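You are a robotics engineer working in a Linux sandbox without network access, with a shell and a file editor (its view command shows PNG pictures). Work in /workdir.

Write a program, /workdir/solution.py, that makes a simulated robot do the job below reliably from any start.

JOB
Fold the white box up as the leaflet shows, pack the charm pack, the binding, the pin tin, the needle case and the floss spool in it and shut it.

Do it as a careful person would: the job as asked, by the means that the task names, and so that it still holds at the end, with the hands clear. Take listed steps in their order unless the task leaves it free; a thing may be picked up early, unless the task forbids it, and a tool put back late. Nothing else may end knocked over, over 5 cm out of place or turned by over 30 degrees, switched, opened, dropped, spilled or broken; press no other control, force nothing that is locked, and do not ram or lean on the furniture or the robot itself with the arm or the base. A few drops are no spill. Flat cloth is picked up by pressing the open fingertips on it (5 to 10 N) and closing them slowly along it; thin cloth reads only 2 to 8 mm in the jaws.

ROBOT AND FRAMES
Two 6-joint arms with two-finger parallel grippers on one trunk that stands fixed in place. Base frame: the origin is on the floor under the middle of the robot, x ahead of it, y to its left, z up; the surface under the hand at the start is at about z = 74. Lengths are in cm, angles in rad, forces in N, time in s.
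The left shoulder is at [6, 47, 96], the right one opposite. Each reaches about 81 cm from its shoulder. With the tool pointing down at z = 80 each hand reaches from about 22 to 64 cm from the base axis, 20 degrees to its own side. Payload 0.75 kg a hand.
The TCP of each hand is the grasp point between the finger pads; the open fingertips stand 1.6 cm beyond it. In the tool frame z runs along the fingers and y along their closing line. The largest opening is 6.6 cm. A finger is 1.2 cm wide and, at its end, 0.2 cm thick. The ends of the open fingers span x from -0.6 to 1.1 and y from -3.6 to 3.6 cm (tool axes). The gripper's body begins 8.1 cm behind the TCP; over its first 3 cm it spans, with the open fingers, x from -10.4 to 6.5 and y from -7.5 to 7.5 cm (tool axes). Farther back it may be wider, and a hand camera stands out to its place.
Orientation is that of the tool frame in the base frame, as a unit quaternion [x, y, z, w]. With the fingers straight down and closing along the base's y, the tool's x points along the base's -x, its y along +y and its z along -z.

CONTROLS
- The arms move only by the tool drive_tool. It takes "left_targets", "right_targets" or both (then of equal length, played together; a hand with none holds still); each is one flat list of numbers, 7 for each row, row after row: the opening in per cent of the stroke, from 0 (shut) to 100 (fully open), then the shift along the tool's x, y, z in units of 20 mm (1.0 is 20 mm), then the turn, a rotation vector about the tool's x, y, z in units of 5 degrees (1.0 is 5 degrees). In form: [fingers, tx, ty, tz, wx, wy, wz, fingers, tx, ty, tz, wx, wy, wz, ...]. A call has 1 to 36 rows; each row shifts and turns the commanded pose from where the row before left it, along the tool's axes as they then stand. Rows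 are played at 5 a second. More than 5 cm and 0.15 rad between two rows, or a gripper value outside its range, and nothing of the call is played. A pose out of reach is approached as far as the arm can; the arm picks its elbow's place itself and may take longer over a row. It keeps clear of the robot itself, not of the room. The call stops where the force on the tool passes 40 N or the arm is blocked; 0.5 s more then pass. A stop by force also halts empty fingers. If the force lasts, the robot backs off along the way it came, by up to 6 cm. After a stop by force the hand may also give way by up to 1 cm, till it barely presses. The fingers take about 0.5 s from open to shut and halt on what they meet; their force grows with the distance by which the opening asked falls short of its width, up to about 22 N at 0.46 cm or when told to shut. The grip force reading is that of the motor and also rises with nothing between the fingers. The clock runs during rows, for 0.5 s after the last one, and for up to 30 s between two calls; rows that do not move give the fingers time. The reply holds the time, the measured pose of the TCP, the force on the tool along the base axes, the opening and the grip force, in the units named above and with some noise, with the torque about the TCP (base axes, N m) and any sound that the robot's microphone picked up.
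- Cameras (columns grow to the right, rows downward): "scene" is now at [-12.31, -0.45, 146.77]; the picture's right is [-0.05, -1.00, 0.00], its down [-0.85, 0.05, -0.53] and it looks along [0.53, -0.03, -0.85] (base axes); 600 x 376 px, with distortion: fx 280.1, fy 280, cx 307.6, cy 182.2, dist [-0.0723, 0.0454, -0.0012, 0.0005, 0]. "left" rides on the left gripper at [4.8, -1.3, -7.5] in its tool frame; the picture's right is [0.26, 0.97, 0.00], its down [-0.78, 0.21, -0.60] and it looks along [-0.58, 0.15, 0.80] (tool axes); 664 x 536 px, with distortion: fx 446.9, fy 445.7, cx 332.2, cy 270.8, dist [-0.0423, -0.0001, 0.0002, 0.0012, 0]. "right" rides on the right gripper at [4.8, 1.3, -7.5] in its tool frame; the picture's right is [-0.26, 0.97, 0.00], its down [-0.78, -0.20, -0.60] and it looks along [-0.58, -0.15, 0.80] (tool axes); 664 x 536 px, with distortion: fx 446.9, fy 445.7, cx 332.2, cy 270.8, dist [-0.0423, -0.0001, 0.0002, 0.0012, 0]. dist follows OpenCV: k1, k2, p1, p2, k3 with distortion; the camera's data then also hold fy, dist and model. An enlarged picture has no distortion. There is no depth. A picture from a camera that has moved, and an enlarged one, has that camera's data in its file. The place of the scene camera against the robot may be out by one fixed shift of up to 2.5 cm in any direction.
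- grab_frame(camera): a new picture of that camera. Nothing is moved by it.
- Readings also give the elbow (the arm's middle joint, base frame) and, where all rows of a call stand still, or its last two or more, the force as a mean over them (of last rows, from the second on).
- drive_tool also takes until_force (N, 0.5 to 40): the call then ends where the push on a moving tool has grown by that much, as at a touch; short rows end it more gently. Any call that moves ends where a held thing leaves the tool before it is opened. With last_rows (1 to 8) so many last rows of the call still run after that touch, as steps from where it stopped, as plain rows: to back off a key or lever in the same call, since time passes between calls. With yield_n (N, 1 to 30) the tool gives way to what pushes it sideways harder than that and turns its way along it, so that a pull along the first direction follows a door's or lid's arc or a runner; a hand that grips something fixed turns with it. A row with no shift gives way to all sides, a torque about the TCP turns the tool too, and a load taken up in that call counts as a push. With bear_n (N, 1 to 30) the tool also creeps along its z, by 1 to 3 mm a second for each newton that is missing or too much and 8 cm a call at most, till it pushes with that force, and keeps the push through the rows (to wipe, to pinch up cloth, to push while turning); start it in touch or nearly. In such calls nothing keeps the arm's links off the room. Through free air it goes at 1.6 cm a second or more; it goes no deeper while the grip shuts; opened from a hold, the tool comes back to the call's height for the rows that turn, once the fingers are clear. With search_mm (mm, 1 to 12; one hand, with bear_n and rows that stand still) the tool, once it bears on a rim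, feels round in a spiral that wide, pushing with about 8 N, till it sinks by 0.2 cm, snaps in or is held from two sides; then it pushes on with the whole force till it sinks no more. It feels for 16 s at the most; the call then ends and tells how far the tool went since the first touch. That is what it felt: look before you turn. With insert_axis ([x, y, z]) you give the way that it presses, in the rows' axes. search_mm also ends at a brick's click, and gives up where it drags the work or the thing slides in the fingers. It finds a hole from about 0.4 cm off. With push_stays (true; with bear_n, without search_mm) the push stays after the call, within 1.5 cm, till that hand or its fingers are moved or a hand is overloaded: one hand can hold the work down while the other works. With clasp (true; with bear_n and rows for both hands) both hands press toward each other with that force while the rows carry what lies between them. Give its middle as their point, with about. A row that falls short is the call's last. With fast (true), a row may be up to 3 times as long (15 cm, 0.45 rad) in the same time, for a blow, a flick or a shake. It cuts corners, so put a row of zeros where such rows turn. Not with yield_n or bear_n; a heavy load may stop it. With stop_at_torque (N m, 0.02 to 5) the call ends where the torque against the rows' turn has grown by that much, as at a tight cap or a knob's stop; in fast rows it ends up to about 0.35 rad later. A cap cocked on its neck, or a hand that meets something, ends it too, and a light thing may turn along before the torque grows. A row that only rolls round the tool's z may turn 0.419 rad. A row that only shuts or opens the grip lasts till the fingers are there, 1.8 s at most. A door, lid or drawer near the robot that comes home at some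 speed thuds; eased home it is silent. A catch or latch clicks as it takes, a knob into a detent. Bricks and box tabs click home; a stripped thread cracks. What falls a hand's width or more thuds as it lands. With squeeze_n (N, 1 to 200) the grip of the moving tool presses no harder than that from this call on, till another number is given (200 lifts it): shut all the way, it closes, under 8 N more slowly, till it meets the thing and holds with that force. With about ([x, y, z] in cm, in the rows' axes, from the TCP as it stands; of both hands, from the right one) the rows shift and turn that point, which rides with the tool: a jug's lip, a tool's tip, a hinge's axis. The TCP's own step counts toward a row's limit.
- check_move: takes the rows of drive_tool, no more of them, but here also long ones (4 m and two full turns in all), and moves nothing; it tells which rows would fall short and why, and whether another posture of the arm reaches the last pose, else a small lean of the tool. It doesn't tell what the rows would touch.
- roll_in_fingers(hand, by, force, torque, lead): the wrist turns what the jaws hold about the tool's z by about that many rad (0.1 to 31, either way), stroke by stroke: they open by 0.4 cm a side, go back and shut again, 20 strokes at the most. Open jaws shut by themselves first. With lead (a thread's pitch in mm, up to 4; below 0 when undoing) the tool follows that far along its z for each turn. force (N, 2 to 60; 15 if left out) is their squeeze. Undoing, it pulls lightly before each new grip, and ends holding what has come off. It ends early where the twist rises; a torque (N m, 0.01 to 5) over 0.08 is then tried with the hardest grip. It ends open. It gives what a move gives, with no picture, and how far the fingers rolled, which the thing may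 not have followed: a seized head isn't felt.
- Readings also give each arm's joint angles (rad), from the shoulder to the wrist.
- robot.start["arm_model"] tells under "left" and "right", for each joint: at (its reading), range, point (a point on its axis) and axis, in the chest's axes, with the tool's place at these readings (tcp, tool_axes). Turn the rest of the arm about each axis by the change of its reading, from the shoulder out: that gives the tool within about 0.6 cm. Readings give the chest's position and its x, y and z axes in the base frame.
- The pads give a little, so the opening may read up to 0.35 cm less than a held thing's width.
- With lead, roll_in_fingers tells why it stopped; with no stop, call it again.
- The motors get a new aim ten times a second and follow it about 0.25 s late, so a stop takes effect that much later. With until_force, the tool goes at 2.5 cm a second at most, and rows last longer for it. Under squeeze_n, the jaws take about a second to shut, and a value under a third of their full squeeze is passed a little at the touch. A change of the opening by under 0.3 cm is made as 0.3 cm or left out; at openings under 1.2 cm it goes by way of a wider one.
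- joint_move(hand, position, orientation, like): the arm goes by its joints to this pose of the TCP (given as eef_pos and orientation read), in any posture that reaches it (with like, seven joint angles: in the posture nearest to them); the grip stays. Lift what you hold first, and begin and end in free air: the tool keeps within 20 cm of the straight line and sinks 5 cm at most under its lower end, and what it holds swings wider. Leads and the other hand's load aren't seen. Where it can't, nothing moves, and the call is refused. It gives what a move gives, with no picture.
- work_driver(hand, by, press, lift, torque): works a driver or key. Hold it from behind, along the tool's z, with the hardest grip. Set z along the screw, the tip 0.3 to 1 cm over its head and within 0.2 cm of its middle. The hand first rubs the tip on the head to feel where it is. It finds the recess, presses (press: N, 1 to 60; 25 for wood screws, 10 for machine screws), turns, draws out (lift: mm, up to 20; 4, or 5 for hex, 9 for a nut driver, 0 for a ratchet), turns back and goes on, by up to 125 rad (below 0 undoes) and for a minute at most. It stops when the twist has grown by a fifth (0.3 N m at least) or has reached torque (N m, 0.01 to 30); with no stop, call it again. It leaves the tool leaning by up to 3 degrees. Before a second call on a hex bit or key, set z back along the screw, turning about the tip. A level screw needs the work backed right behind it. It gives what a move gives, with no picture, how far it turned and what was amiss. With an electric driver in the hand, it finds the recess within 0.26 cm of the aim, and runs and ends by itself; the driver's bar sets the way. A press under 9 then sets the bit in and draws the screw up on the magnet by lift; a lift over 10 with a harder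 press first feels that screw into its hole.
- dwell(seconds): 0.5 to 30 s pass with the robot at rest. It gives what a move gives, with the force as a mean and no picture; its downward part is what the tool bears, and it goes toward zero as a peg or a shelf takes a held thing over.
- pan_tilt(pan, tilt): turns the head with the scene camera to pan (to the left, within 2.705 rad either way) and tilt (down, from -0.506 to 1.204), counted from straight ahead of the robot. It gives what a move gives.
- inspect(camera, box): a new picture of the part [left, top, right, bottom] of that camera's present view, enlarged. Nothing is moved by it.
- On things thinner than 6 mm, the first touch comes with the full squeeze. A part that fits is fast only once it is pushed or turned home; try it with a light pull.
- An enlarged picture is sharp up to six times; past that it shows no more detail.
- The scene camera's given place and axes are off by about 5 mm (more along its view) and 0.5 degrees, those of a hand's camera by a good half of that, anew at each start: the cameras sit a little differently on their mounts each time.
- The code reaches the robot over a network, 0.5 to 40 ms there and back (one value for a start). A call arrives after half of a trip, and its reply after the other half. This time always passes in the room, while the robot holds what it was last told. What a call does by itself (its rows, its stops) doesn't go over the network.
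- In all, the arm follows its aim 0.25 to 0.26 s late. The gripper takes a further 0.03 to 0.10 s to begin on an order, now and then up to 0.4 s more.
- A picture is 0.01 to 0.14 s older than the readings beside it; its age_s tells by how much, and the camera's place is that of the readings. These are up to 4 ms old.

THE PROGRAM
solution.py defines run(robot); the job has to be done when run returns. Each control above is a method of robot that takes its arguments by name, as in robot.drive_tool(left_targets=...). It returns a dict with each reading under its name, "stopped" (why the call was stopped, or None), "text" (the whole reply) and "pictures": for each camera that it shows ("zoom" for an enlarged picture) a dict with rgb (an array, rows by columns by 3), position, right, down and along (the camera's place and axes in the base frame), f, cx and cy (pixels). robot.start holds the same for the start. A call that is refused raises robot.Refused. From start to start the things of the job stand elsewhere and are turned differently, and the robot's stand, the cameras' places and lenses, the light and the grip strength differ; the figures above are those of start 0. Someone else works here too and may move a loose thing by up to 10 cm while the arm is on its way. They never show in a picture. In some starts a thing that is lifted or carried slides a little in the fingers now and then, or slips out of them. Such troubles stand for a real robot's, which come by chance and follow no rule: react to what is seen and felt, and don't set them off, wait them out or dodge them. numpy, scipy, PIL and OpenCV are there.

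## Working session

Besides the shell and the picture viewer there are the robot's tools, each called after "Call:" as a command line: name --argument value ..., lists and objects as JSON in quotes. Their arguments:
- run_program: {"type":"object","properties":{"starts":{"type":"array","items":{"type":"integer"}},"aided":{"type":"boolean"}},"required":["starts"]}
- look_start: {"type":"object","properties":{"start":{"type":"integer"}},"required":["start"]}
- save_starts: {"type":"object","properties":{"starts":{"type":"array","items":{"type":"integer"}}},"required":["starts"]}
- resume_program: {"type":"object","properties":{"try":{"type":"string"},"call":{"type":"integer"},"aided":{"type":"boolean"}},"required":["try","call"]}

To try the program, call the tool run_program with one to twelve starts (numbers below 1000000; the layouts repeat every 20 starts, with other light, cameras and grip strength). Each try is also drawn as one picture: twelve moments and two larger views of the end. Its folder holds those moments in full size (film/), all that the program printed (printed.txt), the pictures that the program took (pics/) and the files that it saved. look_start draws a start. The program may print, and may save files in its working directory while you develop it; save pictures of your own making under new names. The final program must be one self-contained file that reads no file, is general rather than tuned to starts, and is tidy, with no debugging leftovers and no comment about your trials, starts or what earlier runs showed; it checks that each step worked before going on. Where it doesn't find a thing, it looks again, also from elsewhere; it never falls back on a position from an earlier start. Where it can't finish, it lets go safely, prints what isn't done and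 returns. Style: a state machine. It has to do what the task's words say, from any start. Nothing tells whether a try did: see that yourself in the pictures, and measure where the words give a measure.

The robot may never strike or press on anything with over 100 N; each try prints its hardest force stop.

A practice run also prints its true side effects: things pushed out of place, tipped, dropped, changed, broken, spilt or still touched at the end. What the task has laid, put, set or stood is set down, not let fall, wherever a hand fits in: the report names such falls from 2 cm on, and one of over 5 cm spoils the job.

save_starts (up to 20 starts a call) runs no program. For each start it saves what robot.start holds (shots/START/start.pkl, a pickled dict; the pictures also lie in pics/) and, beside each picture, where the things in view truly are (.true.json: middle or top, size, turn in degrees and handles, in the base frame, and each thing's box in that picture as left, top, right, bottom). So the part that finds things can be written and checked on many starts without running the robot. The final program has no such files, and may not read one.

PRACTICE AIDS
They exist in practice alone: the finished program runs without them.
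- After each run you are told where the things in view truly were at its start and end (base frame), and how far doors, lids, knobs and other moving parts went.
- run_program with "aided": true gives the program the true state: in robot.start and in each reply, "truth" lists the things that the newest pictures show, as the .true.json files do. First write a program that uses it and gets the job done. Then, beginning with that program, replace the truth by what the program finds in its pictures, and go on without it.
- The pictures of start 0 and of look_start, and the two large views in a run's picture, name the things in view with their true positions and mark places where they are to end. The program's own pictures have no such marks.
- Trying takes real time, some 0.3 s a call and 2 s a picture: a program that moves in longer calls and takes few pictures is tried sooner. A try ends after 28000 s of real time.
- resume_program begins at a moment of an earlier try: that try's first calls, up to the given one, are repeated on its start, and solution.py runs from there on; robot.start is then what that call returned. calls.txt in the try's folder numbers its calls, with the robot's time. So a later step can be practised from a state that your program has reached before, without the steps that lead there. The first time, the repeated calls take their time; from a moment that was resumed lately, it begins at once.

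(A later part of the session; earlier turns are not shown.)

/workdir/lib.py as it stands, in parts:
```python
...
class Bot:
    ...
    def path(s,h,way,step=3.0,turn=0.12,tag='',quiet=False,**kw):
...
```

Call:
resume_program --try "runs/087_start3" --call 313 --aided true

```text
start 3: the program ran to its end; ended at 633 s after 38 calls; force stops 0; side effects: none; picture: runs/092_start3/film.png
truly, at the start (base frame, cm): white box middle [41.9, 22.9, 74.1], turned 24.0 degrees; charm pack middle [52.8, -8.3, 75.7], turned -83.0 degrees; white box inside top [41.8, 23.0, 74.3], turned 24.0 degrees; binding middle [48.2, -16.0, 75.9], turned -87.0 degrees; pin tin middle [42.8, -8.3, 75.7], turned -87.0 degrees; needle case middle [33.9, -10.2, 75.6], turned -93.0 degrees; floss spool middle [38.7, -17.0, 76.0], turned -87.0 degrees; white box left side middle [31.3, 18.3, 74.1], turned to 0.0 degrees (shut 90.0, open 0.0); kit box parts board middle [44.0, -12.2, 74.4], turned -87.0 degrees; white box front wall middle [46.7, 11.8, 74.1], turned to -0.0 degrees (shut 90.0, open 0.0); white box left front ear middle [36.2, 7.1, 74.1], turned to -0.0 degrees (shut 90.0, open 0.0); white box left back ear middle [26.5, 29.3, 74.1], turned to 0.0 degrees (shut 90.0, open 0.0); white box back wall middle [37.1, 34.0, 74.1], turned to -0.0 degrees (shut 90.0, open 0.0); white box wall top middle [47.8, 9.3, 74.1], turned to -0.0 degrees (shut 90.0, open 0.0); white box right side middle [52.5, 27.5, 74.1], turned to 0.0 degrees (shut 90.0, open 0.0); white box inner wall middle [48.9, 6.8, 74.1], turned to 0.0 degrees (shut 90.0, open 0.0)
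truly, at the end (base frame, cm): white box middle [33.4, 12.2, 74.1], turned -4.0 degrees; charm pack middle [52.8, -8.3, 75.7], turned -83.0 degrees; white box inside top [33.5, 12.4, 74.3], turned -4.0 degrees; binding middle [48.2, -16.0, 75.9], turned -87.0 degrees; pin tin middle [42.8, -8.3, 75.7], turned -87.0 degrees; needle case middle [33.9, -10.2, 75.6], turned -93.0 degrees; floss spool middle [38.7, -17.0, 76.0], turned -87.0 degrees; white box right back ear middle [44.4, 23.3, 76.5], turned to -20.2 degrees (shut 90.0, open 0.0); white box lid middle [35.2, 35.8, 74.1], turned to -0.0 degrees (shut 90.0, open 0.0); white box back wall middle [34.3, 24.3, 74.1], turned to 0.0 degrees (shut 90.0, open 0.0); white box left back ear middle [23.4, 24.4, 76.5], turned to -39.9 degrees (shut 90.0, open 0.0); white box right lid wing middle [45.7, 35.3, 74.2], turned to 0.2 degrees (shut 90.0, open 0.0); white box left lid wing middle [24.6, 36.9, 74.2], turned to 0.1 degrees (shut 90.0, open 0.0); white box lid flap middle [36.0, 46.9, 74.2], turned to 0.0 degrees (shut 90.0, open 0.0); kit box parts board middle [44.0, -12.2, 74.4], turned -87.0 degrees; white box right side middle [42.6, 11.6, 76.6], turned to 90.0 degrees (shut 90.0, open 0.0)
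truly, parts that move: white box left side turns from 90 (shut) to 0 (open) degrees: 0 at the start, 0 to 90 on the way, 90 at the end; white box front wall turns from 90 (shut) to 0 (open) degrees: -0 at the start, -0 to 90.6 on the way, 89.5 at the end; white box left front ear turns from 90 (shut) to 0 (open) degrees: -0 at the start, -0 to 91.1 on the way, 89.6 at the end; white box left back ear turns from 90 (shut) to 0 (open) degrees: 0 at the start, -39.9 to 0 on the way, -39.9 at the end; white box back wall turns from 90 (shut) to 0 (open) degrees: -0 at the start, -0.1 to 0.2 on the way, 0 at the end; white box wall top turns from 90 (shut) to 0 (open) degrees: -0 at the start, -0 to 97.1 on the way, 79.2 at the end; white box right side turns from 90 (shut) to 0 (open) degrees: 0 at the start, 0 to 90.2 on the way, 90 at the end; white box inner wall turns from 90 (shut) to 0 (open) degrees: 0 at the start, 0 to 109.3 on the way, 99.8 at the end
resumed (np.float64(0.0), -87, '087_start3', 313)
```

```bash
cd /workdir; for r in 092; do python3 show.py $r 290 380 | grep -v "press_on\|carry\|take_hold\|let_go\|LOOK\|lift_off"; done
```

```text
##### 092_start3
[328] roll_inner_wall r p=[-4.9 -20.9 7.2] e=[-0. -0.5 -0.3] F=[1 2 3] w=2.97 g=0 | 
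[329] roll_inner_wall r p=[-4.7 -17.5 3.8] e=[0.2 -0. 0.2] F=[-3 -6 4] w=2.97 g=0 | 
[330] roll_inner_wall r p=[-5.4 -11.4 4.8] e=[-0.5 0.4 -0.1] F=[-2 -10 6] w=6.6 g=0 | Fw=90 LF=90 Wt=7 Rs=89 Iw=33 
[331] roll_inner_wall r p=[-5.4 -11. 4.5] e=[-0.5 0. -0.2] F=[-3 -12 10] w=6.6 g=0 | Wt=15 Iw=46 
[332] roll_inner_wall r p=[-5.3 -10.6 4.1] e=[-0.4 -0.3 -0.3] F=[-4 -12 11] w=6.6 g=0 | LF=91 Wt=33 Iw=51 
[333] roll_inner_wall r p=[-5.3 -9.1 4.] e=[-0.4 0.2 -0.3] F=[-2 -9 7] w=5.2 g=0 | LF=90 Wt=51 Iw=46 RF=90 
[334] roll_inner_wall r p=[-5.5 -8. 3.7] e=[-0.6 0.6 -0.1] F=[-1 -10 6] w=4.51 g=1 | Wt=56 Iw=50 
[335] roll_inner_wall r p=[-5.9 -7.4 2.6] e=[-1. 0.6 -0.4] F=[-1 -7 6] w=3.98 g=0 | Wt=72 Iw=52 
[336] roll_inner_wall r p=[-5.9 -7.8 1.3] e=[-1. 0.2 -0.7] F=[-3 -9 5] w=3.52 g=1 | Wt=93 
[337] roll_inner_wall r p=[-5.9 -8.1 0.9] e=[-1. 0.3 -0.6] F=[-5 -11 4] w=2.71 g=1 | Ls=90 Wt=97 Iw=60 
[338] roll_inner_wall r p=[-5.9 -8.1 1.] e=[-1. 0.7 -0.1] F=[-6 -9 5] w=2.3 g=22 | Fw=89 Wt=96 Iw=64 
[339] roll_inner_wall r p=[-5.9 -8.3 1.] e=[-1. 1. 0.2] F=[1 17 -3] w=1.84 g=18 | Wt=82 Iw=85 
[340] roll_inner_wall r p=[-5.8 -8.8 1.1] e=[-0.9 0.6 0.2] F=[-1 9 1] w=0.85 g=20 | Fw=90 Wt=71 Iw=109 
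[341] rock_front r p=[-5.8 -8.8 1.1] e=[0. 0. -0.] F=[-3 -9 6] w=0.85 g=20 | 
[342] rock_front r p=[-5.8 -8.8 1.1] e=[-0. -0. -0.] F=[-5 -16 4] w=0.85 g=21 | Wt=74 Iw=107 
[343] rock_front r p=[-5.8 -8.8 1.] e=[-0. -0. -0.] F=[-6 -16 5] w=0.87 g=21 | Wt=76 Iw=104 
[344] rock_front r p=[-5.8 -8.8 1.] e=[0. -0. -0.] F=[-6 -18 6] w=0.92 g=22 | box[33.5 12.1 -4.3] Wt=78 Iw=102 
[345] rock_front r p=[-5.8 -8.8 1.] e=[0.1 -0. -0.] F=[-6 -21 4] w=0.99 g=23 heard: click, click | Wt=80 Iw=101 
[346] rock_front r p=[-5.8 -8.7 1.] e=[0.1 0.1 -0.1] F=[3 13 0] w=0.85 g=20 | 
[348] lock_front r p=[1.6 -37.8 28.3] e=[0.1 -0. 0.3] F=[5 5 2] w=3.04 g=0 | 
```

Call:
resume_program --try "runs/087_start3" --call 352 --aided true

```text
start 3: the program ran to its end; ended at 695 s after 35 calls; force stops 0; side effects: none; picture: runs/093_start3/film.png
truly, at the start (base frame, cm): white box middle [41.9, 22.9, 74.1], turned 24.0 degrees; charm pack middle [52.8, -8.3, 75.7], turned -83.0 degrees; white box inside top [41.8, 23.0, 74.3], turned 24.0 degrees; binding middle [48.2, -16.0, 75.9], turned -87.0 degrees; pin tin middle [42.8, -8.3, 75.7], turned -87.0 degrees; needle case middle [33.9, -10.2, 75.6], turned -93.0 degrees; floss spool middle [38.7, -17.0, 76.0], turned -87.0 degrees; white box left side middle [31.3, 18.3, 74.1], turned to 0.0 degrees (shut 90.0, open 0.0); kit box parts board middle [44.0, -12.2, 74.4], turned -87.0 degrees; white box front wall middle [46.7, 11.8, 74.1], turned to -0.0 degrees (shut 90.0, open 0.0); white box left front ear middle [36.2, 7.1, 74.1], turned to -0.0 degrees (shut 90.0, open 0.0); white box left back ear middle [26.5, 29.3, 74.1], turned to 0.0 degrees (shut 90.0, open 0.0); white box back wall middle [37.1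, 34.0, 74.1], turned to -0.0 degrees (shut 90.0, open 0.0); white box wall top middle [47.8, 9.3, 74.1], turned to -0.0 degrees (shut 90.0, open 0.0); white box right side middle [52.5, 27.5, 74.1], turned to 0.0 degrees (shut 90.0, open 0.0); white box inner wall middle [48.9, 6.8, 74.1], turned to 0.0 degrees (shut 90.0, open 0.0)
truly, at the end (base frame, cm): white box middle [33.5, 12.4, 74.1], turned -2.0 degrees; charm pack middle [52.8, -8.3, 75.7], turned -83.0 degrees; white box inside top [33.5, 12.6, 74.3], turned -2.0 degrees; binding middle [48.2, -16.0, 75.9], turned -87.0 degrees; pin tin middle [42.8, -8.3, 75.7], turned -87.0 degrees; needle case middle [33.9, -10.2, 75.6], turned -93.0 degrees; floss spool middle [38.7, -17.0, 76.0], turned -87.0 degrees; white box right back ear middle [44.0, 23.9, 76.5], turned to -20.2 degrees (shut 90.0, open 0.0); white box lid middle [34.3, 36.0, 74.2], turned to -0.2 degrees (shut 90.0, open 0.0); white box back wall middle [33.9, 24.5, 74.2], turned to 0.2 degrees (shut 90.0, open 0.0); white box left back ear middle [23.0, 24.1, 76.6], turned to -39.8 degrees (shut 90.0, open 0.0); white box right lid wing middle [44.9, 36.0, 74.2], turned to 0.2 degrees (shut 90.0, open 0.0); white box left lid wing middle [23.8, 36.7, 74.2], turned to 0.1 degrees (shut 90.0, open 0.0); white box lid flap middle [34.7, 47.1, 74.2], turned to 0.0 degrees (shut 90.0, open 0.0); kit box parts board middle [44.0, -12.2, 74.4], turned -87.0 degrees; white box right side middle [42.7, 12.1, 76.6], turned to 89.3 degrees (shut 90.0, open 0.0)
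truly, parts that move: white box left side turns from 90 (shut) to 0 (open) degrees: 0 at the start, 0 to 90.5 on the way, 90.4 at the end; white box front wall turns from 90 (shut) to 0 (open) degrees: -0 at the start, -0 to 90.7 on the way, 52.2 at the end; white box left front ear turns from 90 (shut) to 0 (open) degrees: -0 at the start, -0 to 90 on the way, 87.7 at the end; white box left back ear turns from 90 (shut) to 0 (open) degrees: 0 at the start, -39.9 to 0 on the way, -39.8 at the end; white box back wall turns from 90 (shut) to 0 (open) degrees: -0 at the start, -0.4 to 1.2 on the way, 0.2 at the end; white box wall top turns from 90 (shut) to 0 (open) degrees: -0 at the start, -0 to 60.5 on the way, 34.2 at the end; white box right side turns from 90 (shut) to 0 (open) degrees: 0 at the start, 0 to 90.3 on the way, 89.3 at the end; white box inner wall turns from 90 (shut) to 0 (open) degrees: 0 at the start, 0 to 137.3 on the way, 74.3 at the end
resumed (np.float64(0.0), -87, '087_start3', 352)
```

```bash
cd /workdir; for r in 093; do python3 show.py $r 290 400 | grep -v "press_on\|carry\|take_hold\|let_go\|LOOK\|lift_off"; done
```

```text
##### 093_start3
[359] roll_inner_wall r p=[-5. -16.3 9.7] e=[-0.1 -0.3 0.] F=[-4 -7 3] w=6.14 g=0 | 
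[360] roll_inner_wall r p=[-4.9 -12.6 5.4] e=[-0. 0.4 -0.2] F=[-3 -6 4] w=6.14 g=0 | 
[361] roll_inner_wall r p=[-4.9 -13. 5.4] e=[0. -0. -0.3] F=[4 7 -6] w=6.14 g=0 | 
[362] roll_inner_wall r p=[-4.8 -13.1 5.8] e=[0.1 -0.2 0.1] F=[5 7 -6] w=6.14 g=0 | 
[363] roll_inner_wall r p=[-5.8 -7.8 2.5] e=[-0.9 0.1 -0.5] F=[-4 -15 5] w=3.75 g=2 | Fw=90 LF=90 Wt=40 Iw=90 
[364] roll_inner_wall r p=[-5.8 -7.9 1.6] e=[-0.9 0. -0.7] F=[-4 -14 5] w=3.7 g=1 | Fw=88 Wt=43 Iw=97 
[365] roll_inner_wall r p=[-5.8 -8.2 1.] e=[-0.9 -0.1 -0.7] F=[-4 -12 5] w=3.1 g=2 | Wt=46 Iw=106 
[366] roll_inner_wall r p=[-5.8 -8.4 0.9] e=[-0.9 -0.1 -0.6] F=[-4 -13 3] w=2.76 g=0 | Iw=111 
[367] roll_inner_wall r p=[-5.8 -8.6 0.8] e=[-0.9 -0.1 -0.5] F=[-5 -12 3] w=2.42 g=2 | Fw=89 Iw=115 
[368] roll_inner_wall r p=[-5.7 -8.7 0.8] e=[-0.8 -0. -0.4] F=[-5 -12 3] w=2.0 g=1 | Wt=47 Iw=118 
[369] roll_inner_wall r p=[-5.7 -8.9 0.8] e=[-0.8 -0.1 -0.3] F=[-7 -13 2] w=1.82 g=1 | Fw=90 Wt=49 Iw=121 
[370] roll_inner_wall r p=[-5.7 -9. 0.7] e=[-0.8 -0.1 -0.3] F=[6 16 -3] w=1.31 g=1 | Wt=54 
[371] roll_inner_wall r p=[-5.7 -9.1 0.6] e=[-0.8 0. -0.3] F=[5 17 0] w=1.01 g=4 | Wt=57 
[372] roll_inner_wall r p=[-5.6 -9.2 0.6] e=[-0.7 0.1 -0.2] F=[1 10 -2] w=0.85 g=15 | Wt=59 
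[373] roll_inner_wall r p=[-5.6 -9.2 0.7] e=[-0.7 0.1 -0.2] F=[2 9 -1] w=0.85 g=14 | 
[374] rock_front r p=[-5.6 -9.2 0.6] e=[0. -0. -0.] F=[0 -3 3] w=0.85 g=14 | Iw=120 
[375] rock_front r p=[-5.6 -9.3 0.6] e=[0. -0. -0.] F=[-5 -15 0] w=0.85 g=14 | Wt=60 
[376] rock_front r p=[-5.6 -9.3 0.6] e=[-0. -0.1 -0.] F=[-6 -15 0] w=0.9 g=15 | 
[377] rock_front r p=[-5.6 -9.3 0.6] e=[-0. -0.1 -0.] F=[-6 -17 1] w=0.92 g=17 | 
[378] rock_front r p=[-5.6 -9.3 0.8] e=[0. -0.1 0.1] F=[-7 -20 4] w=0.99 g=18 | Iw=119 
[379] rock_front r p=[-5.5 -9.3 0.8] e=[0.1 -0.1 0.2] F=[-8 -23 4] w=1.13 g=20 | tilt1 RF=90 
[380] rock_front r p=[-5.4 -9.3 0.9] e=[0.2 -0.1 0.3] F=[-9 -24 4] w=1.24 g=23 | box[33.5 12.3 -2.1] tilt1 Bw=1 
 IK miss [27.9 3.4 74.7] 1.63 [1.2 1.22 0.47 -0.09 1.67 1.21]
[381] rock_front r p=[-5.3 -9.4 0.9] e=[0.2 -0.1 0.3] F=[-8 -23 4] w=1.38 g=23 | tilt1 
[382] rock_front r p=[-5.4 -9.1 0.6] e=[0.2 0.1 -0.1] F=[6 16 -3] w=0.83 g=22 | Bw=0 
[384] lock_front r p=[0.3 -38.4 28.4] e=[-0.3 -0. 0.4] F=[6 6 3] w=2.94 g=0 | RF=87 
```

```bash
cd /workdir
cat > solution.py <<'E'
import sys; sys.path.insert(0,'/workdir')
import dev
def run(robot): dev.run(robot)
E
cp -r src src_093
```

```text
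(no output)
```

Call:
run_program --starts '[216,217,218,219,204,205]' --aided true

```text
start 216: the program ran to its end; ended at 1304 s after 643 calls; force stops 7, the hardest at 41 N; side effects: none; picture: runs/094_start216/film.png
truly, at the start (base frame, cm): white box middle [41.7, 22.3, 74.1], turned 0.0 degrees; charm pack middle [50.6, -9.0, 75.7], turned -86.0 degrees; white box inside top [41.7, 22.5, 74.3], turned 0.0 degrees; binding middle [45.6, -16.5, 75.9], turned -90.0 degrees; pin tin middle [40.6, -8.5, 75.7], turned -90.0 degrees; needle case middle [31.6, -10.0, 75.6], turned -96.0 degrees; floss spool middle [36.1, -17.0, 76.0], turned -90.0 degrees; white box left front ear middle [30.2, 10.1, 74.1], turned to -0.0 degrees (shut 90.0, open 0.0); white box left side middle [30.2, 22.4, 74.1], turned to 0.0 degrees (shut 90.0, open 0.0); white box front wall middle [41.7, 10.3, 74.1], turned to -0.0 degrees (shut 90.0, open 0.0); white box wall top middle [41.7, 7.5, 74.1], turned to -0.0 degrees (shut 90.0, open 0.0); kit box parts board middle [41.6, -12.5, 74.4], turned -90.0 degrees; white box inner wall middle [41.7, 4.8, 74.1], turned to 0.0 degrees (shut 90.0, open 0.0); white box left back ear middle [30.2, 34.4, 74.1], turned to 0.0 degrees (shut 90.0, open 0.0); white box right front ear middle [53.3, 10.1, 74.1], turned to -0.0 degrees (shut 90.0, open 0.0); white box right side middle [53.3, 22.3, 74.1], turned to 0.0 degrees (shut 90.0, open 0.0)
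truly, at the end (base frame, cm): white box middle [33.6, 5.6, 74.1], turned 3.0 degrees; charm pack middle [30.3, 8.7, 75.2], turned -88.0 degrees; white box inside top [33.6, 5.8, 74.3], turned 3.0 degrees; binding middle [37.5, 8.9, 75.4], turned -83.0 degrees; pin tin middle [29.6, 3.2, 75.2], turned -83.0 degrees; needle case middle [39.2, 2.9, 75.1], turned -88.0 degrees; floss spool middle [34.8, 2.0, 75.5], turned -84.0 degrees; white box lid flap middle [31.9, 37.2, 81.3], turned to 84.0 degrees (shut 90.0, open 0.0); white box right lid wing middle [41.2, 29.1, 78.7], turned to 85.1 degrees (shut 90.0, open 0.0); white box lid middle [32.4, 28.8, 76.8], turned to 16.6 degrees (shut 90.0, open 0.0); white box left lid wing middle [23.1, 28.1, 78.6], turned to 72.3 degrees (shut 90.0, open 0.0); white box wall top middle [34.1, -3.7, 79.0], turned to 79.8 degrees (shut 90.0, open 0.0); kit box parts board middle [41.6, -12.5, 74.4], turned -90.0 degrees; white box right back ear middle [39.6, 15.4, 76.6], turned to 86.3 degrees (shut 90.0, open 0.0); white box back wall middle [33.0, 17.7, 74.1], turned to 0.0 degrees (shut 90.0, open 0.0); white box left back ear middle [26.6, 14.9, 76.6], turned to 84.2 degrees (shut 90.0, open 0.0)
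truly, parts that move: white box left front ear turns from 90 (shut) to 0 (open) degrees: -0 at the start, -51.9 to 151.6 on the way, 89.6 at the end; white box left side turns from 90 (shut) to 0 (open) degrees: 0 at the start, 0 to 152.6 on the way, 88.7 at the end; white box front wall turns from 90 (shut) to 0 (open) degrees: -0 at the start, -3.1 to 90.6 on the way, 89.5 at the end; white box wall top turns from 90 (shut) to 0 (open) degrees: -0 at the start, -1.2 to 97.3 on the way, 79.8 at the end; white box inner wall turns from 90 (shut) to 0 (open) degrees: 0 at the start, -0.6 to 107.8 on the way, 99.2 at the end; white box left back ear turns from 90 (shut) to 0 (open) degrees: 0 at the start, -51.8 to 144.1 on the way, 84.2 at the end; white box right front ear turns from 90 (shut) to 0 (open) degrees: -0 at the start, -42.5 to 149 on the way, 89.6 at the end; white box right side turns from 90 (shut) to 0 (open) degrees: 0 at the start, 0 to 150.1 on the way, 88.7 at the end
None 643 [33.6  5.6  3. ] LF=90 Ls=89 Fw=90 Wt=80 Iw=99 LB=84 RF=90 Rs=89 LW=72 Lid=17 RB=86 RW=85 Tk=84

start 217: the program ran to its end; ended at 1116 s after 563 calls; force stops 1, the hardest at 40 N; side effects: none; picture: runs/094_start217/film.png
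truly, at the start (base frame, cm): white box middle [44.8, 18.5, 74.1], turned 5.0 degrees; charm pack middle [50.8, -8.2, 75.7], turned -84.0 degrees; white box inside top [44.8, 18.7, 74.3], turned 5.0 degrees; binding middle [46.1, -15.9, 75.9], turned -88.0 degrees; pin tin middle [40.8, -8.0, 75.7], turned -88.0 degrees; needle case middle [31.9, -9.8, 75.6], turned -94.0 degrees; floss spool middle [36.6, -16.7, 76.0], turned -88.0 degrees; white box left front ear middle [34.4, 5.3, 74.1], turned to -0.0 degrees (shut 90.0, open 0.0); white box left side middle [33.3, 17.4, 74.1], turned to 0.0 degrees (shut 90.0, open 0.0); kit box parts board middle [41.9, -12.0, 74.4], turned -88.0 degrees; white box front wall middle [45.9, 6.5, 74.1], turned to -0.0 degrees (shut 90.0, open 0.0); white box wall top middle [46.2, 3.8, 74.1], turned to -0.0 degrees (shut 90.0, open 0.0); white box inner wall middle [46.4, 1.1, 74.1], turned to 0.0 degrees (shut 90.0, open 0.0); white box left back ear middle [32.2, 29.4, 74.1], turned to 0.0 degrees (shut 90.0, open 0.0); white box back wall middle [43.7, 30.5, 74.1], turned to -0.0 degrees (shut 90.0, open 0.0); white box right front ear middle [57.4, 7.4, 74.1], turned to -0.0 degrees (shut 90.0, open 0.0)
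truly, at the end (base frame, cm): white box middle [33.0, 11.7, 74.1], turned -4.0 degrees; white box inside top [33.0, 11.9, 74.3], turned -4.0 degrees; binding middle [36.8, 14.0, 75.4], turned -91.0 degrees; pin tin middle [28.3, 8.5, 75.2], turned -88.0 degrees; needle case middle [38.1, 7.8, 75.1], turned -94.0 degrees; white box back wall middle [33.7, 21.4, 76.6], turned to 88.7 degrees (shut 90.0, open 0.0); white box left back ear middle [27.2, 21.4, 76.6], turned to 91.1 degrees (shut 90.0, open 0.0); white box lid middle [33.0, 12.3, 78.6], turned to 93.4 degrees (shut 90.0, open 0.0); kit box parts board middle [41.9, -12.0, 74.4], turned -88.0 degrees; white box right lid wing middle [41.8, 11.4, 76.7], turned to 87.8 degrees (shut 90.0, open 0.0); white box right side middle [42.1, 11.0, 76.6], turned to 89.5 degrees (shut 90.0, open 0.0); white box left lid wing middle [24.3, 12.7, 76.7], turned to 87.8 degrees (shut 90.0, open 0.0); white box left side middle [23.9, 12.4, 76.6], turned to 89.5 degrees (shut 90.0, open 0.0); white box wall top middle [32.3, 2.4, 79.0], turned to 80.3 degrees (shut 90.0, open 0.0); white box front wall middle [32.3, 2.0, 76.6], turned to 89.5 degrees (shut 90.0, open 0.0); white box right front ear middle [38.6, 1.9, 76.6], turned to 89.6 degrees (shut 90.0, open 0.0)
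truly, parts that move: white box left front ear turns from 90 (shut) to 0 (open) degrees: -0 at the start, -61.1 to 145.8 on the way, 89.6 at the end; white box left side turns from 90 (shut) to 0 (open) degrees: 0 at the start, 0 to 155.3 on the way, 89.5 at the end; white box front wall turns from 90 (shut) to 0 (open) degrees: -0 at the start, -3.7 to 90.6 on the way, 89.5 at the end; white box wall top turns from 90 (shut) to 0 (open) degrees: -0 at the start, -1 to 97.1 on the way, 80.3 at the end; white box inner wall turns from 90 (shut) to 0 (open) degrees: 0 at the start, -0.1 to 108.5 on the way, 98.7 at the end; white box left back ear turns from 90 (shut) to 0 (open) degrees: 0 at the start, -61.1 to 144 on the way, 91.1 at the end; white box back wall turns from 90 (shut) to 0 (open) degrees: -0 at the start, -0.9 to 89.3 on the way, 88.7 at the end; white box right front ear turns from 90 (shut) to 0 (open) degrees: -0 at the start, -54.5 to 147.3 on the way, 89.6 at the end
None 563 [33.  11.7 -4.4] LF=90 Ls=90 Fw=90 Wt=80 Iw=99 LB=91 Bw=89 RF=90 LW=88 Lid=93 RB=91 RW=88 Tk=87 Rs=90

start 218: the program ran to its end; ended at 1131 s after 584 calls; force stops 1, the hardest at 40 N; side effects: none; picture: runs/094_start218/film.png
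truly, at the start (base frame, cm): white box middle [41.8, 19.7, 74.1], turned -11.0 degrees; charm pack middle [51.0, -8.5, 75.7], turned -86.0 degrees; white box inside top [41.9, 19.9, 74.3], turned -11.0 degrees; binding middle [46.0, -16.0, 75.9], turned -90.0 degrees; pin tin middle [41.0, -8.0, 75.7], turned -90.0 degrees; needle case middle [32.0, -9.5, 75.6], turned -96.0 degrees; floss spool middle [36.5, -16.5, 76.0], turned -90.0 degrees; white box front wall middle [39.4, 7.9, 74.1], turned to -0.0 degrees (shut 90.0, open 0.0); white box left side middle [30.5, 22.0, 74.1], turned to 0.0 degrees (shut 90.0, open 0.0); white box wall top middle [38.9, 5.2, 74.1], turned to -0.0 degrees (shut 90.0, open 0.0); white box left front ear middle [28.1, 10.0, 74.1], turned to -0.0 degrees (shut 90.0, open 0.0); white box inner wall middle [38.3, 2.6, 74.1], turned to 0.0 degrees (shut 90.0, open 0.0); white box right side middle [53.2, 17.4, 74.1], turned to 0.0 degrees (shut 90.0, open 0.0); white box right front ear middle [50.7, 5.4, 74.1], turned to -0.0 degrees (shut 90.0, open 0.0); white box back wall middle [44.2, 31.6, 74.1], turned to -0.0 degrees (shut 90.0, open 0.0); white box left back ear middle [32.9, 33.8, 74.1], turned to 0.0 degrees (shut 90.0, open 0.0)
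truly, at the end (base frame, cm): white box middle [33.8, 11.3, 74.1], turned -5.0 degrees; charm pack middle [30.5, 14.7, 75.2], turned -96.0 degrees; white box inside top [33.8, 11.4, 74.3], turned -5.0 degrees; pin tin middle [29.0, 8.2, 75.2], turned -91.0 degrees; needle case middle [38.6, 7.4, 75.1], turned -95.0 degrees; white box back wall middle [34.6, 21.0, 76.6], turned to 88.6 degrees (shut 90.0, open 0.0); white box right back ear middle [41.0, 20.0, 76.6], turned to 90.0 degrees (shut 90.0, open 0.0); white box lid middle [33.9, 11.9, 78.6], turned to 93.4 degrees (shut 90.0, open 0.0); kit box parts board middle [42.0, -12.0, 74.4], turned -90.0 degrees; white box right lid wing middle [42.6, 10.9, 76.7], turned to 87.8 degrees (shut 90.0, open 0.0); white box left lid wing middle [25.1, 12.4, 76.7], turned to 87.8 degrees (shut 90.0, open 0.0); white box right side middle [42.9, 10.5, 76.6], turned to 89.5 degrees (shut 90.0, open 0.0); white box left side middle [24.7, 12.0, 76.6], turned to 89.5 degrees (shut 90.0, open 0.0); white box wall top middle [33.0, 2.0, 79.0], turned to 79.0 degrees (shut 90.0, open 0.0); white box front wall middle [33.0, 1.6, 76.6], turned to 89.5 degrees (shut 90.0, open 0.0); white box inner wall middle [33.0, 2.3, 76.7], turned to 100.0 degrees (shut 90.0, open 0.0)
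truly, parts that move: white box front wall turns from 90 (shut) to 0 (open) degrees: -0 at the start, -1.1 to 91 on the way, 89.5 at the end; white box left side turns from 90 (shut) to 0 (open) degrees: 0 at the start, 0 to 155.7 on the way, 89.5 at the end; white box wall top turns from 90 (shut) to 0 (open) degrees: -0 at the start, -1.3 to 97.8 on the way, 79 at the end; white box left front ear turns from 90 (shut) to 0 (open) degrees: -0 at the start, -62.2 to 147.6 on the way, 89.6 at the end; white box inner wall turns from 90 (shut) to 0 (open) degrees: 0 at the start, -0.1 to 109.3 on the way, 100 at the end; white box right side turns from 90 (shut) to 0 (open) degrees: 0 at the start, 0 to 151.4 on the way, 89.5 at the end; white box right front ear turns from 90 (shut) to 0 (open) degrees: -0 at the start, -47.2 to 147 on the way, 89.6 at the end; white box back wall turns from 90 (shut) to 0 (open) degrees: -0 at the start, -1 to 89.4 on the way, 88.6 at the end
None 584 [33.8 11.3 -4.7] Fw=90 Ls=90 Wt=79 LF=90 Iw=100 Rs=90 RF=90 Bw=89 LB=90 LW=88 Lid=93 RB=90 RW=88 Tk=86

start 219: the program ran to its end; ended at 1101 s after 547 calls; force stops 0; side effects: none; picture: runs/094_start219/film.png
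truly, at the start (base frame, cm): white box middle [42.2, 18.9, 74.1], turned 16.0 degrees; charm pack middle [52.4, -9.8, 75.7], turned -91.0 degrees; white box inside top [42.1, 19.0, 74.3], turned 16.0 degrees; binding middle [46.8, -16.8, 75.9], turned -95.0 degrees; pin tin middle [42.5, -8.4, 75.7], turned -95.0 degrees; needle case middle [33.4, -9.0, 75.6], turned -101.0 degrees; floss spool middle [37.3, -16.4, 76.0], turned -95.0 degrees; white box left side middle [31.1, 15.7, 74.1], turned to 0.0 degrees (shut 90.0, open 0.0); white box left front ear middle [34.4, 3.9, 74.1], turned to -0.0 degrees (shut 90.0, open 0.0); white box left back ear middle [27.8, 27.3, 74.1], turned to 0.0 degrees (shut 90.0, open 0.0); white box front wall middle [45.5, 7.3, 74.1], turned to -0.0 degrees (shut 90.0, open 0.0); kit box parts board middle [43.2, -12.4, 74.4], turned -95.0 degrees; white box wall top middle [46.3, 4.6, 74.1], turned to -0.0 degrees (shut 90.0, open 0.0); white box back wall middle [38.9, 30.5, 74.1], turned to -0.0 degrees (shut 90.0, open 0.0); white box inner wall middle [47.0, 2.0, 74.1], turned to 0.0 degrees (shut 90.0, open 0.0); white box right side middle [53.3, 22.1, 74.1], turned to 0.0 degrees (shut 90.0, open 0.0)
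truly, at the end (base frame, cm): white box middle [33.4, 11.6, 74.1], turned -4.0 degrees; white box inside top [33.4, 11.8, 74.3], turned -4.0 degrees; binding middle [37.5, 13.8, 75.4], turned -94.0 degrees; pin tin middle [28.5, 8.2, 75.2], turned -95.0 degrees; needle case middle [38.3, 7.4, 75.1], turned -94.0 degrees; floss spool middle [34.0, 6.9, 75.5], turned -95.0 degrees; white box back wall middle [34.1, 21.3, 76.6], turned to 89.0 degrees (shut 90.0, open 0.0); white box right back ear middle [40.5, 20.3, 76.6], turned to 91.5 degrees (shut 90.0, open 0.0); white box lid middle [33.4, 12.2, 78.6], turned to 93.1 degrees (shut 90.0, open 0.0); kit box parts board middle [43.2, -12.4, 74.4], turned -95.0 degrees; white box right lid wing middle [42.2, 11.3, 76.7], turned to 87.8 degrees (shut 90.0, open 0.0); white box left lid wing middle [24.7, 12.6, 76.7], turned to 87.8 degrees (shut 90.0, open 0.0); white box right side middle [42.5, 10.9, 76.6], turned to 89.5 degrees (shut 90.0, open 0.0); white box left side middle [24.3, 12.3, 76.6], turned to 89.5 degrees (shut 90.0, open 0.0); white box wall top middle [32.7, 2.3, 79.0], turned to 79.2 degrees (shut 90.0, open 0.0); white box front wall middle [32.7, 1.9, 76.6], turned to 89.5 degrees (shut 90.0, open 0.0)
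truly, parts that move: white box left side turns from 90 (shut) to 0 (open) degrees: 0 at the start, 0 to 157.5 on the way, 89.5 at the end; white box left front ear turns from 90 (shut) to 0 (open) degrees: -0 at the start, -68.2 to 148.7 on the way, 89.6 at the end; white box left back ear turns from 90 (shut) to 0 (open) degrees: 0 at the start, -68.1 to 148.3 on the way, 91.4 at the end; white box front wall turns from 90 (shut) to 0 (open) degrees: -0 at the start, -4.9 to 90.7 on the way, 89.5 at the end; white box wall top turns from 90 (shut) to 0 (open) degrees: -0 at the start, -0.1 to 97.9 on the way, 79.2 at the end; white box back wall turns from 90 (shut) to 0 (open) degrees: -0 at the start, -1.7 to 89.4 on the way, 89 at the end; white box inner wall turns from 90 (shut) to 0 (open) degrees: 0 at the start, -0.1 to 110.3 on the way, 99.8 at the end; white box right side turns from 90 (shut) to 0 (open) degrees: 0 at the start, 0 to 154.3 on the way, 89.5 at the end
None 547 [33.4 11.6 -4.4] Ls=90 LF=90 LB=91 Fw=90 Wt=79 Bw=89 Iw=100 Rs=90 Lid=93 LW=88 RB=92 RW=88 RF=90 Tk=87

start 204: the program ran to its end; ended at 1290 s after 659 calls; force stops 4, the hardest at 41 N; side effects: none; picture: runs/094_start204/film.png
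truly, at the start (base frame, cm): white box middle [43.8, 21.2, 74.1], turned 20.0 degrees; charm pack middle [50.6, -9.0, 75.7], turned -86.0 degrees; white box inside top [43.7, 21.4, 74.3], turned 20.0 degrees; binding middle [45.6, -16.5, 75.9], turned -90.0 degrees; pin tin middle [40.6, -8.5, 75.7], turned -90.0 degrees; needle case middle [31.6, -10.0, 75.6], turned -96.0 degrees; floss spool middle [36.1, -17.0, 76.0], turned -90.0 degrees; white box left side middle [33.0, 17.2, 74.1], turned to 0.0 degrees (shut 90.0, open 0.0); white box left front ear middle [37.2, 5.7, 74.1], turned to -0.0 degrees (shut 90.0, open 0.0); white box front wall middle [48.0, 9.9, 74.1], turned to -0.0 degrees (shut 90.0, open 0.0); white box left back ear middle [28.8, 28.4, 74.1], turned to 0.0 degrees (shut 90.0, open 0.0); white box back wall middle [39.6, 32.5, 74.1], turned to -0.0 degrees (shut 90.0, open 0.0); white box wall top middle [49.0, 7.3, 74.1], turned to -0.0 degrees (shut 90.0, open 0.0); white box inner wall middle [49.9, 4.8, 74.1], turned to 0.0 degrees (shut 90.0, open 0.0); white box right side middle [54.6, 25.3, 74.1], turned to 0.0 degrees (shut 90.0, open 0.0); white box right front ear middle [58.9, 13.8, 74.1], turned to -0.0 degrees (shut 90.0, open 0.0)
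truly, at the end (base frame, cm): white box middle [33.9, 11.5, 74.1], turned -4.0 degrees; charm pack middle [30.5, 14.5, 75.2], turned -94.0 degrees; white box inside top [33.9, 11.6, 74.3], turned -4.0 degrees; pin tin middle [29.1, 8.4, 75.2], turned -90.0 degrees; needle case middle [38.7, 7.5, 75.1], turned -94.0 degrees; floss spool middle [34.5, 7.1, 75.5], turned -92.0 degrees; white box back wall middle [34.5, 21.2, 76.6], turned to 88.6 degrees (shut 90.0, open 0.0); white box lid middle [33.9, 12.1, 78.6], turned to 93.5 degrees (shut 90.0, open 0.0); kit box parts board middle [41.6, -12.5, 74.4], turned -90.0 degrees; white box right lid wing middle [42.7, 11.3, 76.7], turned to 87.8 degrees (shut 90.0, open 0.0); white box left lid wing middle [25.2, 12.4, 76.7], turned to 87.8 degrees (shut 90.0, open 0.0); white box right side middle [43.0, 10.9, 76.6], turned to 89.5 degrees (shut 90.0, open 0.0); white box left side middle [24.7, 12.1, 76.6], turned to 89.5 degrees (shut 90.0, open 0.0); white box wall top middle [33.3, 2.1, 79.0], turned to 78.7 degrees (shut 90.0, open 0.0); white box front wall middle [33.3, 1.8, 76.6], turned to 89.5 degrees (shut 90.0, open 0.0); white box inner wall middle [33.3, 2.5, 76.7], turned to 100.3 degrees (shut 90.0, open 0.0)
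truly, parts that move: white box left side turns from 90 (shut) to 0 (open) degrees: 0 at the start, 0 to 157.8 on the way, 89.5 at the end; white box left front ear turns from 90 (shut) to 0 (open) degrees: -0 at the start, -69.1 to 147.9 on the way, 89.6 at the end; white box front wall turns from 90 (shut) to 0 (open) degrees: -0 at the start, -7.2 to 91 on the way, 89.5 at the end; white box left back ear turns from 90 (shut) to 0 (open) degrees: 0 at the start, -69 to 147.8 on the way, 89.5 at the end; white box back wall turns from 90 (shut) to 0 (open) degrees: -0 at the start, -1.1 to 89.5 on the way, 88.6 at the end; white box wall top turns from 90 (shut) to 0 (open) degrees: -0 at the start, -1.1 to 97.9 on the way, 78.7 at the end; white box inner wall turns from 90 (shut) to 0 (open) degrees: 0 at the start, -0.1 to 110.3 on the way, 100.3 at the end; white box right side turns from 90 (shut) to 0 (open) degrees: 0 at the start, 0 to 146.8 on the way, 89.5 at the end
None 659 [33.9 11.5 -3.8] Ls=90 LF=90 Fw=90 LB=90 Bw=89 Wt=79 Iw=100 Rs=90 RF=90 Lid=94 LW=88 RB=90 RW=88 Tk=86

start 205: the program ran to its end; ended at 1092 s after 571 calls; force stops 1, the hardest at 41 N; side effects: none; picture: runs/094_start205/film.png
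truly, at the start (base frame, cm): white box middle [41.9, 21.8, 74.1], turned 20.0 degrees; charm pack middle [52.1, -7.3, 75.7], turned -86.0 degrees; white box inside top [41.8, 21.9, 74.3], turned 20.0 degrees; binding middle [47.1, -14.8, 75.9], turned -90.0 degrees; pin tin middle [42.1, -6.8, 75.7], turned -90.0 degrees; needle case middle [33.1, -8.3, 75.6], turned -96.0 degrees; floss spool middle [37.6, -15.3, 76.0], turned -90.0 degrees; white box left side middle [31.0, 17.9, 74.1], turned to 0.0 degrees (shut 90.0, open 0.0); kit box parts board middle [43.1, -10.8, 74.4], turned -90.0 degrees; white box left front ear middle [35.1, 6.4, 74.1], turned to -0.0 degrees (shut 90.0, open 0.0); white box left back ear middle [26.9, 29.2, 74.1], turned to 0.0 degrees (shut 90.0, open 0.0); white box front wall middle [45.9, 10.4, 74.1], turned to -0.0 degrees (shut 90.0, open 0.0); white box wall top middle [46.8, 7.8, 74.1], turned to -0.0 degrees (shut 90.0, open 0.0); white box back wall middle [37.8, 33.1, 74.1], turned to -0.0 degrees (shut 90.0, open 0.0); white box inner wall middle [47.7, 5.3, 74.1], turned to 0.0 degrees (shut 90.0, open 0.0); white box right side middle [52.8, 25.7, 74.1], turned to 0.0 degrees (shut 90.0, open 0.0)
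truly, at the end (base frame, cm): white box middle [34.5, 12.2, 74.1], turned -4.0 degrees; charm pack middle [31.2, 15.3, 75.2], turned -94.0 degrees; white box inside top [34.6, 12.3, 74.3], turned -4.0 degrees; binding middle [38.6, 14.3, 75.4], turned -89.0 degrees; pin tin middle [29.9, 9.1, 75.2], turned -89.0 degrees; needle case middle [39.4, 8.3, 75.1], turned -92.0 degrees; floss spool middle [35.0, 7.8, 75.5], turned -91.0 degrees; white box lid flap middle [35.3, 22.7, 96.9], turned to 63.4 degrees (shut 90.0, open 0.0); white box lid middle [35.5, 24.7, 86.9], turned to 43.1 degrees (shut 90.0, open 0.0); white box wall top middle [33.8, 2.8, 79.0], turned to 79.9 degrees (shut 90.0, open 0.0); white box right lid wing middle [44.2, 22.2, 87.2], turned to 86.0 degrees (shut 90.0, open 0.0); white box right front ear middle [40.1, 2.4, 76.6], turned to 89.8 degrees (shut 90.0, open 0.0); white box left lid wing middle [26.6, 23.5, 87.2], turned to 87.7 degrees (shut 90.0, open 0.0); white box inner wall middle [33.9, 3.2, 76.7], turned to 99.1 degrees (shut 90.0, open 0.0); white box front wall middle [33.8, 2.5, 76.6], turned to 89.5 degrees (shut 90.0, open 0.0); white box right side middle [43.7, 11.5, 76.6], turned to 88.6 degrees (shut 90.0, open 0.0)
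truly, parts that move: white box left side turns from 90 (shut) to 0 (open) degrees: 0 at the start, 0 to 158.8 on the way, 89.5 at the end; white box left front ear turns from 90 (shut) to 0 (open) degrees: -0 at the start, -72.1 to 147.9 on the way, 89.6 at the end; white box left back ear turns from 90 (shut) to 0 (open) degrees: 0 at the start, -72 to 146.2 on the way, 86.5 at the end; white box front wall turns from 90 (shut) to 0 (open) degrees: -0 at the start, -7.2 to 90.7 on the way, 89.5 at the end; white box wall top turns from 90 (shut) to 0 (open) degrees: -0 at the start, -0.8 to 97.9 on the way, 79.9 at the end; white box back wall turns from 90 (shut) to 0 (open) degrees: -0 at the start, -1.1 to 84.2 on the way, 48.4 at the end; white box inner wall turns from 90 (shut) to 0 (open) degrees: 0 at the start, -0.1 to 109.7 on the way, 99.1 at the end; white box right side turns from 90 (shut) to 0 (open) degrees: 0 at the start, 0 to 148.8 on the way, 88.6 at the end
FAILED Trouble('could not find the floss spool')
pack 571 [34.5 12.2 -4. ] Ls=90 LF=90 LB=86 Fw=90 Wt=80 Bw=48 Iw=99 Rs=89 Lid=43 RB=87 LW=88 RW=86 RF=90 Tk=63
```

```bash
cd /workdir; python3 show.py 094 | grep -v "^pack\|^shut\|^fold_wings: @[0-9]*$\|^raise_back: @[0-9]*$\|^find_b" | cut -c1-620
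```

```text
##### 094_start204
fold_sides: @34 !41F E0.1,-0.2,-0.7 @46 !54F @59 Ls14(-1)^40 @71 mv Ls27(-1)^61 @89 Ls39(-1)^82 @99 LF1(+8) Ls61(-13)^123 @111 !119F Ls66(-1)^131 @123 !133F [goal 1.99 inside 3.98 tip [ 0.04 -0.08  0.2 ]] LB-29(+0)^-5 LF-29(-3)^-5 Ls86(-1)^151 @139 mv [goal 2.19 inside 4.77 tip [ 0.48 -0.03  0.05]] LB-40(-8) LF-39(+0) Ls94(-1)^158 @164 mv Ls90(-1) Rs9(-1) @182 Rs19(-2)^51 @193 Rs31(-4)^56 @204 mv Rs62(+5)^122 @229 !240H [goal 2.05 inside 4.10 tip [0.04 0.41 0.1 ]] Rs76(+2)^135 @247 mv [goal 2.12 inside 4.62 tip [-0.08  0.39  0.37]] RB-10(+0) RF-10(+0) Rs88(+1)^147 @277
fold_front_ears: @277 mv LF87(+0)^148 Ls87(-1) @302 RF87(+1)^148 @322
raise_front: @322 Iw14(-2)^41 @333 mv Fw51(+0)^90 Iw17(+2)^34 @356
lock_front: @356 mv E0.0,0.0,-0.5 click, click Fw90(+0) Iw100(+0)^110 LF90(+0)^101 Ls90(-1) RF90(+0) Rs90(+2) Wt79(+1)^98
fold_back_ears: @395 mv LB87(+3)^148 @421 RB88(+1)^149 @441
raise_back: @441 mv Bw42(+2)^91 Lid18(-1)^39 @470
fold_wings: @470 LW85(-4)^146 Lid14(-3) Tk-9(-5)
fold_wings: @486 Bw40(+0)^49 Lid9(+0) RW84(+2)^142 Tk-14(-4)
fold_tuck: @503 Bw35(+2) Lid13(-1) Tk58(+3)^108 E0.2,0.3,-0.5
set_lid: @518 Bw51(+5)^90 Lid45(-5)^76 Tk63(+11)^74 E0.2,0.0,-0.9 @536
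== END None 659
##### 094_start205
fold_sides: @34 Ls14(-1)^39 E-0.1,-0.1,0.3 @44 Ls27(-1)^62 @54 Ls39(-1)^82 @64 Ls69(-1)^135 @79 !88F [goal 2.02 inside 4.04 tip [-0.13  0.14  0.06]] LB-6(+0) LF-6(+0) Ls79(-1)^146 @95 mv [goal 2.20 inside 4.79 tip [0.78 0.02 0.02]] LB-40(-1)^-8 LF-40(+0)^-8 Ls94(-1)^158 @118 mv Ls90(-2) Rs6(-1) @138 Rs16(-1)^48 @149 Rs31(-4)^68 @159 Rs69(+3)^134 @173 !183H [goal 2.18 inside 4.36 tip [-0.02  0.21  0.11]] RB-18(+0)^-6 RF-18(+0)^-6 Rs88(+2)^149 @190
fold_front_ears: @190 mv LF87(+0)^148 @214 RF87(+1)^148 @234
raise_front: @234 Iw15(-3)^41 @245 mv Fw50(+0)^90 Iw17(+2)^31 @268
lock_front: @268 mv click, click Fw90(+0) Iw100(+0)^110 LF90(+0) RF90(+0) Wt79(+1)^97
fold_back_ears: @309 mv LB85(+3)^146 @334 RB87(+1)^148 @352
raise_back: @352 mv Bw42(+1)^91 Lid18(-1)^39 @377
fold_wings: @377 LW84(-4)^147 Lid14(-1) Tk-15(-14)
fold_wings: @393 RW85(+4)^144
fold_tuck: @409 Bw32(+3)^43 Lid17(-2) Tk59(+1)^107
set_lid: @424 Bw50(+6)^91 LW87(-7) Lid45(-6)^76 Tk63(+4)^72 @442
job.Trouble: could not find the floss spool
##### 094_start216
fold_sides: @34 Ls13(-1)^40 E1.4,-0.8,-1.0 @44 Ls24(-1)^56 @54 Ls35(-1)^74 @64 Ls66(+0)^125 @77 [goal 1.70 inside 3.40 tip [ 0.63  0.41 -0.23]] LB-27(+0)^-3 LF-27(-1)^-3 Ls91(-1)^153 @93 mv Rs11(-1) @111 Rs19(-2)^51 @122 mv Rs33(-4)^72 @141 Rs62(+4)^124 @154 [goal 1.97 inside 3.94 tip [ 0.38 -0.61  0.57]] RB-22(+0)^-1 RF-22(+0)^-1 Rs90(+1)^150 @171
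fold_front_ears: @171 mv LF90(+0)^151 @196 mv RF87(+1)^148 @223
raise_front: @223 Iw12(-1)^36 @235 mv Fw50(+1)^91 Iw15(+1)^32 @257
lock_front: @257 mv E1.2,-0.5,-1.2 !278H click, click Fw90(+0) Iw100(+0) RF90(+0) Wt79(+1)^97
fold_back_ears: @293 mv LB84(+1)^144 @321 RB87(+0)^147 @338
raise_back: @338 mv Bw41(+1)^90 Lid17(-2)^37 @363
fold_wings: @363 LW83(-2)^146 Lid13(-2) Tk-14(+0)
fold_wings: @381 RW86(+0)^148
fold_tuck: @397 Bw35(+0) Tk57(-1)^105
set_lid: @412 !425F !427F Bw40(+1)^91 LW77(+4) Lid19(+0)^42 Tk62(-1)^96 @431 mv E1.2,-0.2,-1.1 !452F Bw43(+0)^87 Tk84(-2)^142 E1.1,-0.5,-1.4 @460 mv !480F !482H @488 mv !508F !510F Bw40(+30)^89 Lid20(+17)^45 Tk84(+12)^122 E1.2,1.0,-1.2 @514
== END None 643
##### 094_start217
fold_sides: @34 Ls14(-1)^40 E0.2,0.1,0.5 @44 Ls30(-1)^66 @55 Ls39(-1)^82 @65 Ls69(-1)^135 @78 mv !96F [goal 2.02 inside 4.04 tip [ 0.36 -0.03  0.04]] LB-34(+0)^-6 LF-34(+0)^-6 Ls93(-1)^155 @104 mv Ls90(-1) Rs9(-1) @122 Rs19(-2)^52 @133 Rs31(-4)^70 @144 mv Rs64(+3)^126 @166 [goal 2.01 inside 4.02 tip [-0.16  0.06  0.31]] RB-24(+0)^-5 RF-24(+0)^-5 Rs91(+1)^154 @183
fold_front_ears: @183 mv LF85(+1)^146 Ls88(-1) @210 RF86(+1)^147 @227
raise_front: @227 Iw15(-2)^41 @238 mv Fw50(+1)^91 Iw18(+1)^37 @261
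lock_front: @261 mv !283H !284H click, click Fw90(+0) Iw100(+0) LF90(+0) RF90(+0) Wt80(+0)^97
fold_back_ears: @300 mv LB84(+2)^144 @327 RB88(+0)^148 @345
raise_back: @345 mv Bw41(-1)^92 Lid19(+1)^41 @370
fold_wings: @370 LW86(-3)^148 Lid16(-1) Tk-17(-2)
fold_wings: @387 Lid13(-1) RW83(+2)^145
fold_tuck: @404 Bw31(+0) Lid18(+1) Tk57(+0)^108
set_lid: @419 Bw51(+4)^90 Lid46(-5)^76 RW86(-1) Tk63(+4) @438
== END None 563
##### 094_start218
fold_sides: @67 Ls15(-1)^41 E0.2,-0.1,-0.1 @77 Ls31(-1)^68 @88 LB-1(+4) Ls70(-1)^136 @101 [goal 1.98 inside 3.96 tip [0.34 0.03 0.04]] LB-35(+0)^-6 LF-34(-1)^-6 Ls93(-1)^156 @117 mv Ls90(-1) Rs6(-1) @135 !141F Rs9(-1)^28 @146 Rs18(-2)^52 @157 mv Rs32(-3)^71 @175 Rs67(+3)^128 @189 [goal 2.15 inside 4.29 tip [0.06 0.05 0.25]] RB-23(+0)^-4 RF-24(+0)^-4 Rs90(+1)^151 @207
fold_front_ears: @207 mv LF87(+1)^148 @232 RF86(+1)^146 @250
raise_front: @250 Iw12(-2)^39 @262 mv Fw51(+1)^91 Iw17(+1)^36 @284
lock_front: @284 mv click, click Fw90(+0) Iw100(+0)^109 LF90(+0)^100 RF90(+0) Wt79(+1)^98
fold_back_ears: @323 mv LB86(+1)^146 @350 RB88(+0)^149 @368
raise_back: @368 mv Bw43(+2)^90 Lid19(-2)^41 E0.2,0.3,-0.5 @395
fold_wings: @395 LW86(-4)^146 Lid15(+0) Tk-7(-2)
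fold_wings: @413 RW85(+3)^144 Tk-16(-11)
fold_tuck: @430 Bw31(+0)^40 Lid20(+0) Tk58(-2)^107 E0.1,0.0,0.1
set_lid: @447 Bw51(+3)^91 Lid46(-4)^76 Tk63(+3) @465
== END None 584
##### 094_start219
fold_sides: @34 Ls12(-1)^38 E0.4,-0.4,-0.1 @44 Ls22(-1)^55 @54 Ls35(-1)^76 @65 !73H Ls69(+0)^129 @78 !86H [goal 2.14 inside 4.28 tip [0.36 0.07 0.01]] LB-38(+0)^-4 LF-38(-1)^-4 Ls95(-2)^158 @94 mv Ls90(-1) Rs7(-1) @112 Rs15(-1)^47 @123 Rs30(-3)^67 @135 Rs39(+10)^83 @146 Rs64(+3)^128 @159 [goal 2.09 inside 4.18 tip [ 0.21 -0.01  0.32]] RB-31(+0)^-8 RF-31(+0)^-8 Rs92(+1)^154 @176
fold_front_ears: @176 mv LF87(+0)^149 @201 RF87(+1)^148 @218
raise_front: @218 Iw13(-1)^37 @230 mv Rs91(+1) Fw51(+0)^91 @253
lock_front: @253 mv click, click Fw90(+0) Iw100(+0)^110 LF90(+0) RF90(+0) Wt79(+1)^98
fold_back_ears: @288 mv LB87(+2)^148 @313 RB87(+0)^147 @331
raise_back: @331 mv Bw40(+1)^92 Lid17(+0)^39 @356
fold_wings: @356 LW85(-2)^146 Lid14(+0) Tk-15(-2)
fold_wings: @372 RW84(+1)^146
fold_tuck: @389 Bw34(-1) Tk59(+0)^108
set_lid: @404 Bw51(+3)^91 Lid44(-4)^74 RW87(-2) Tk65(+4)^122 @423
== END None 547
```

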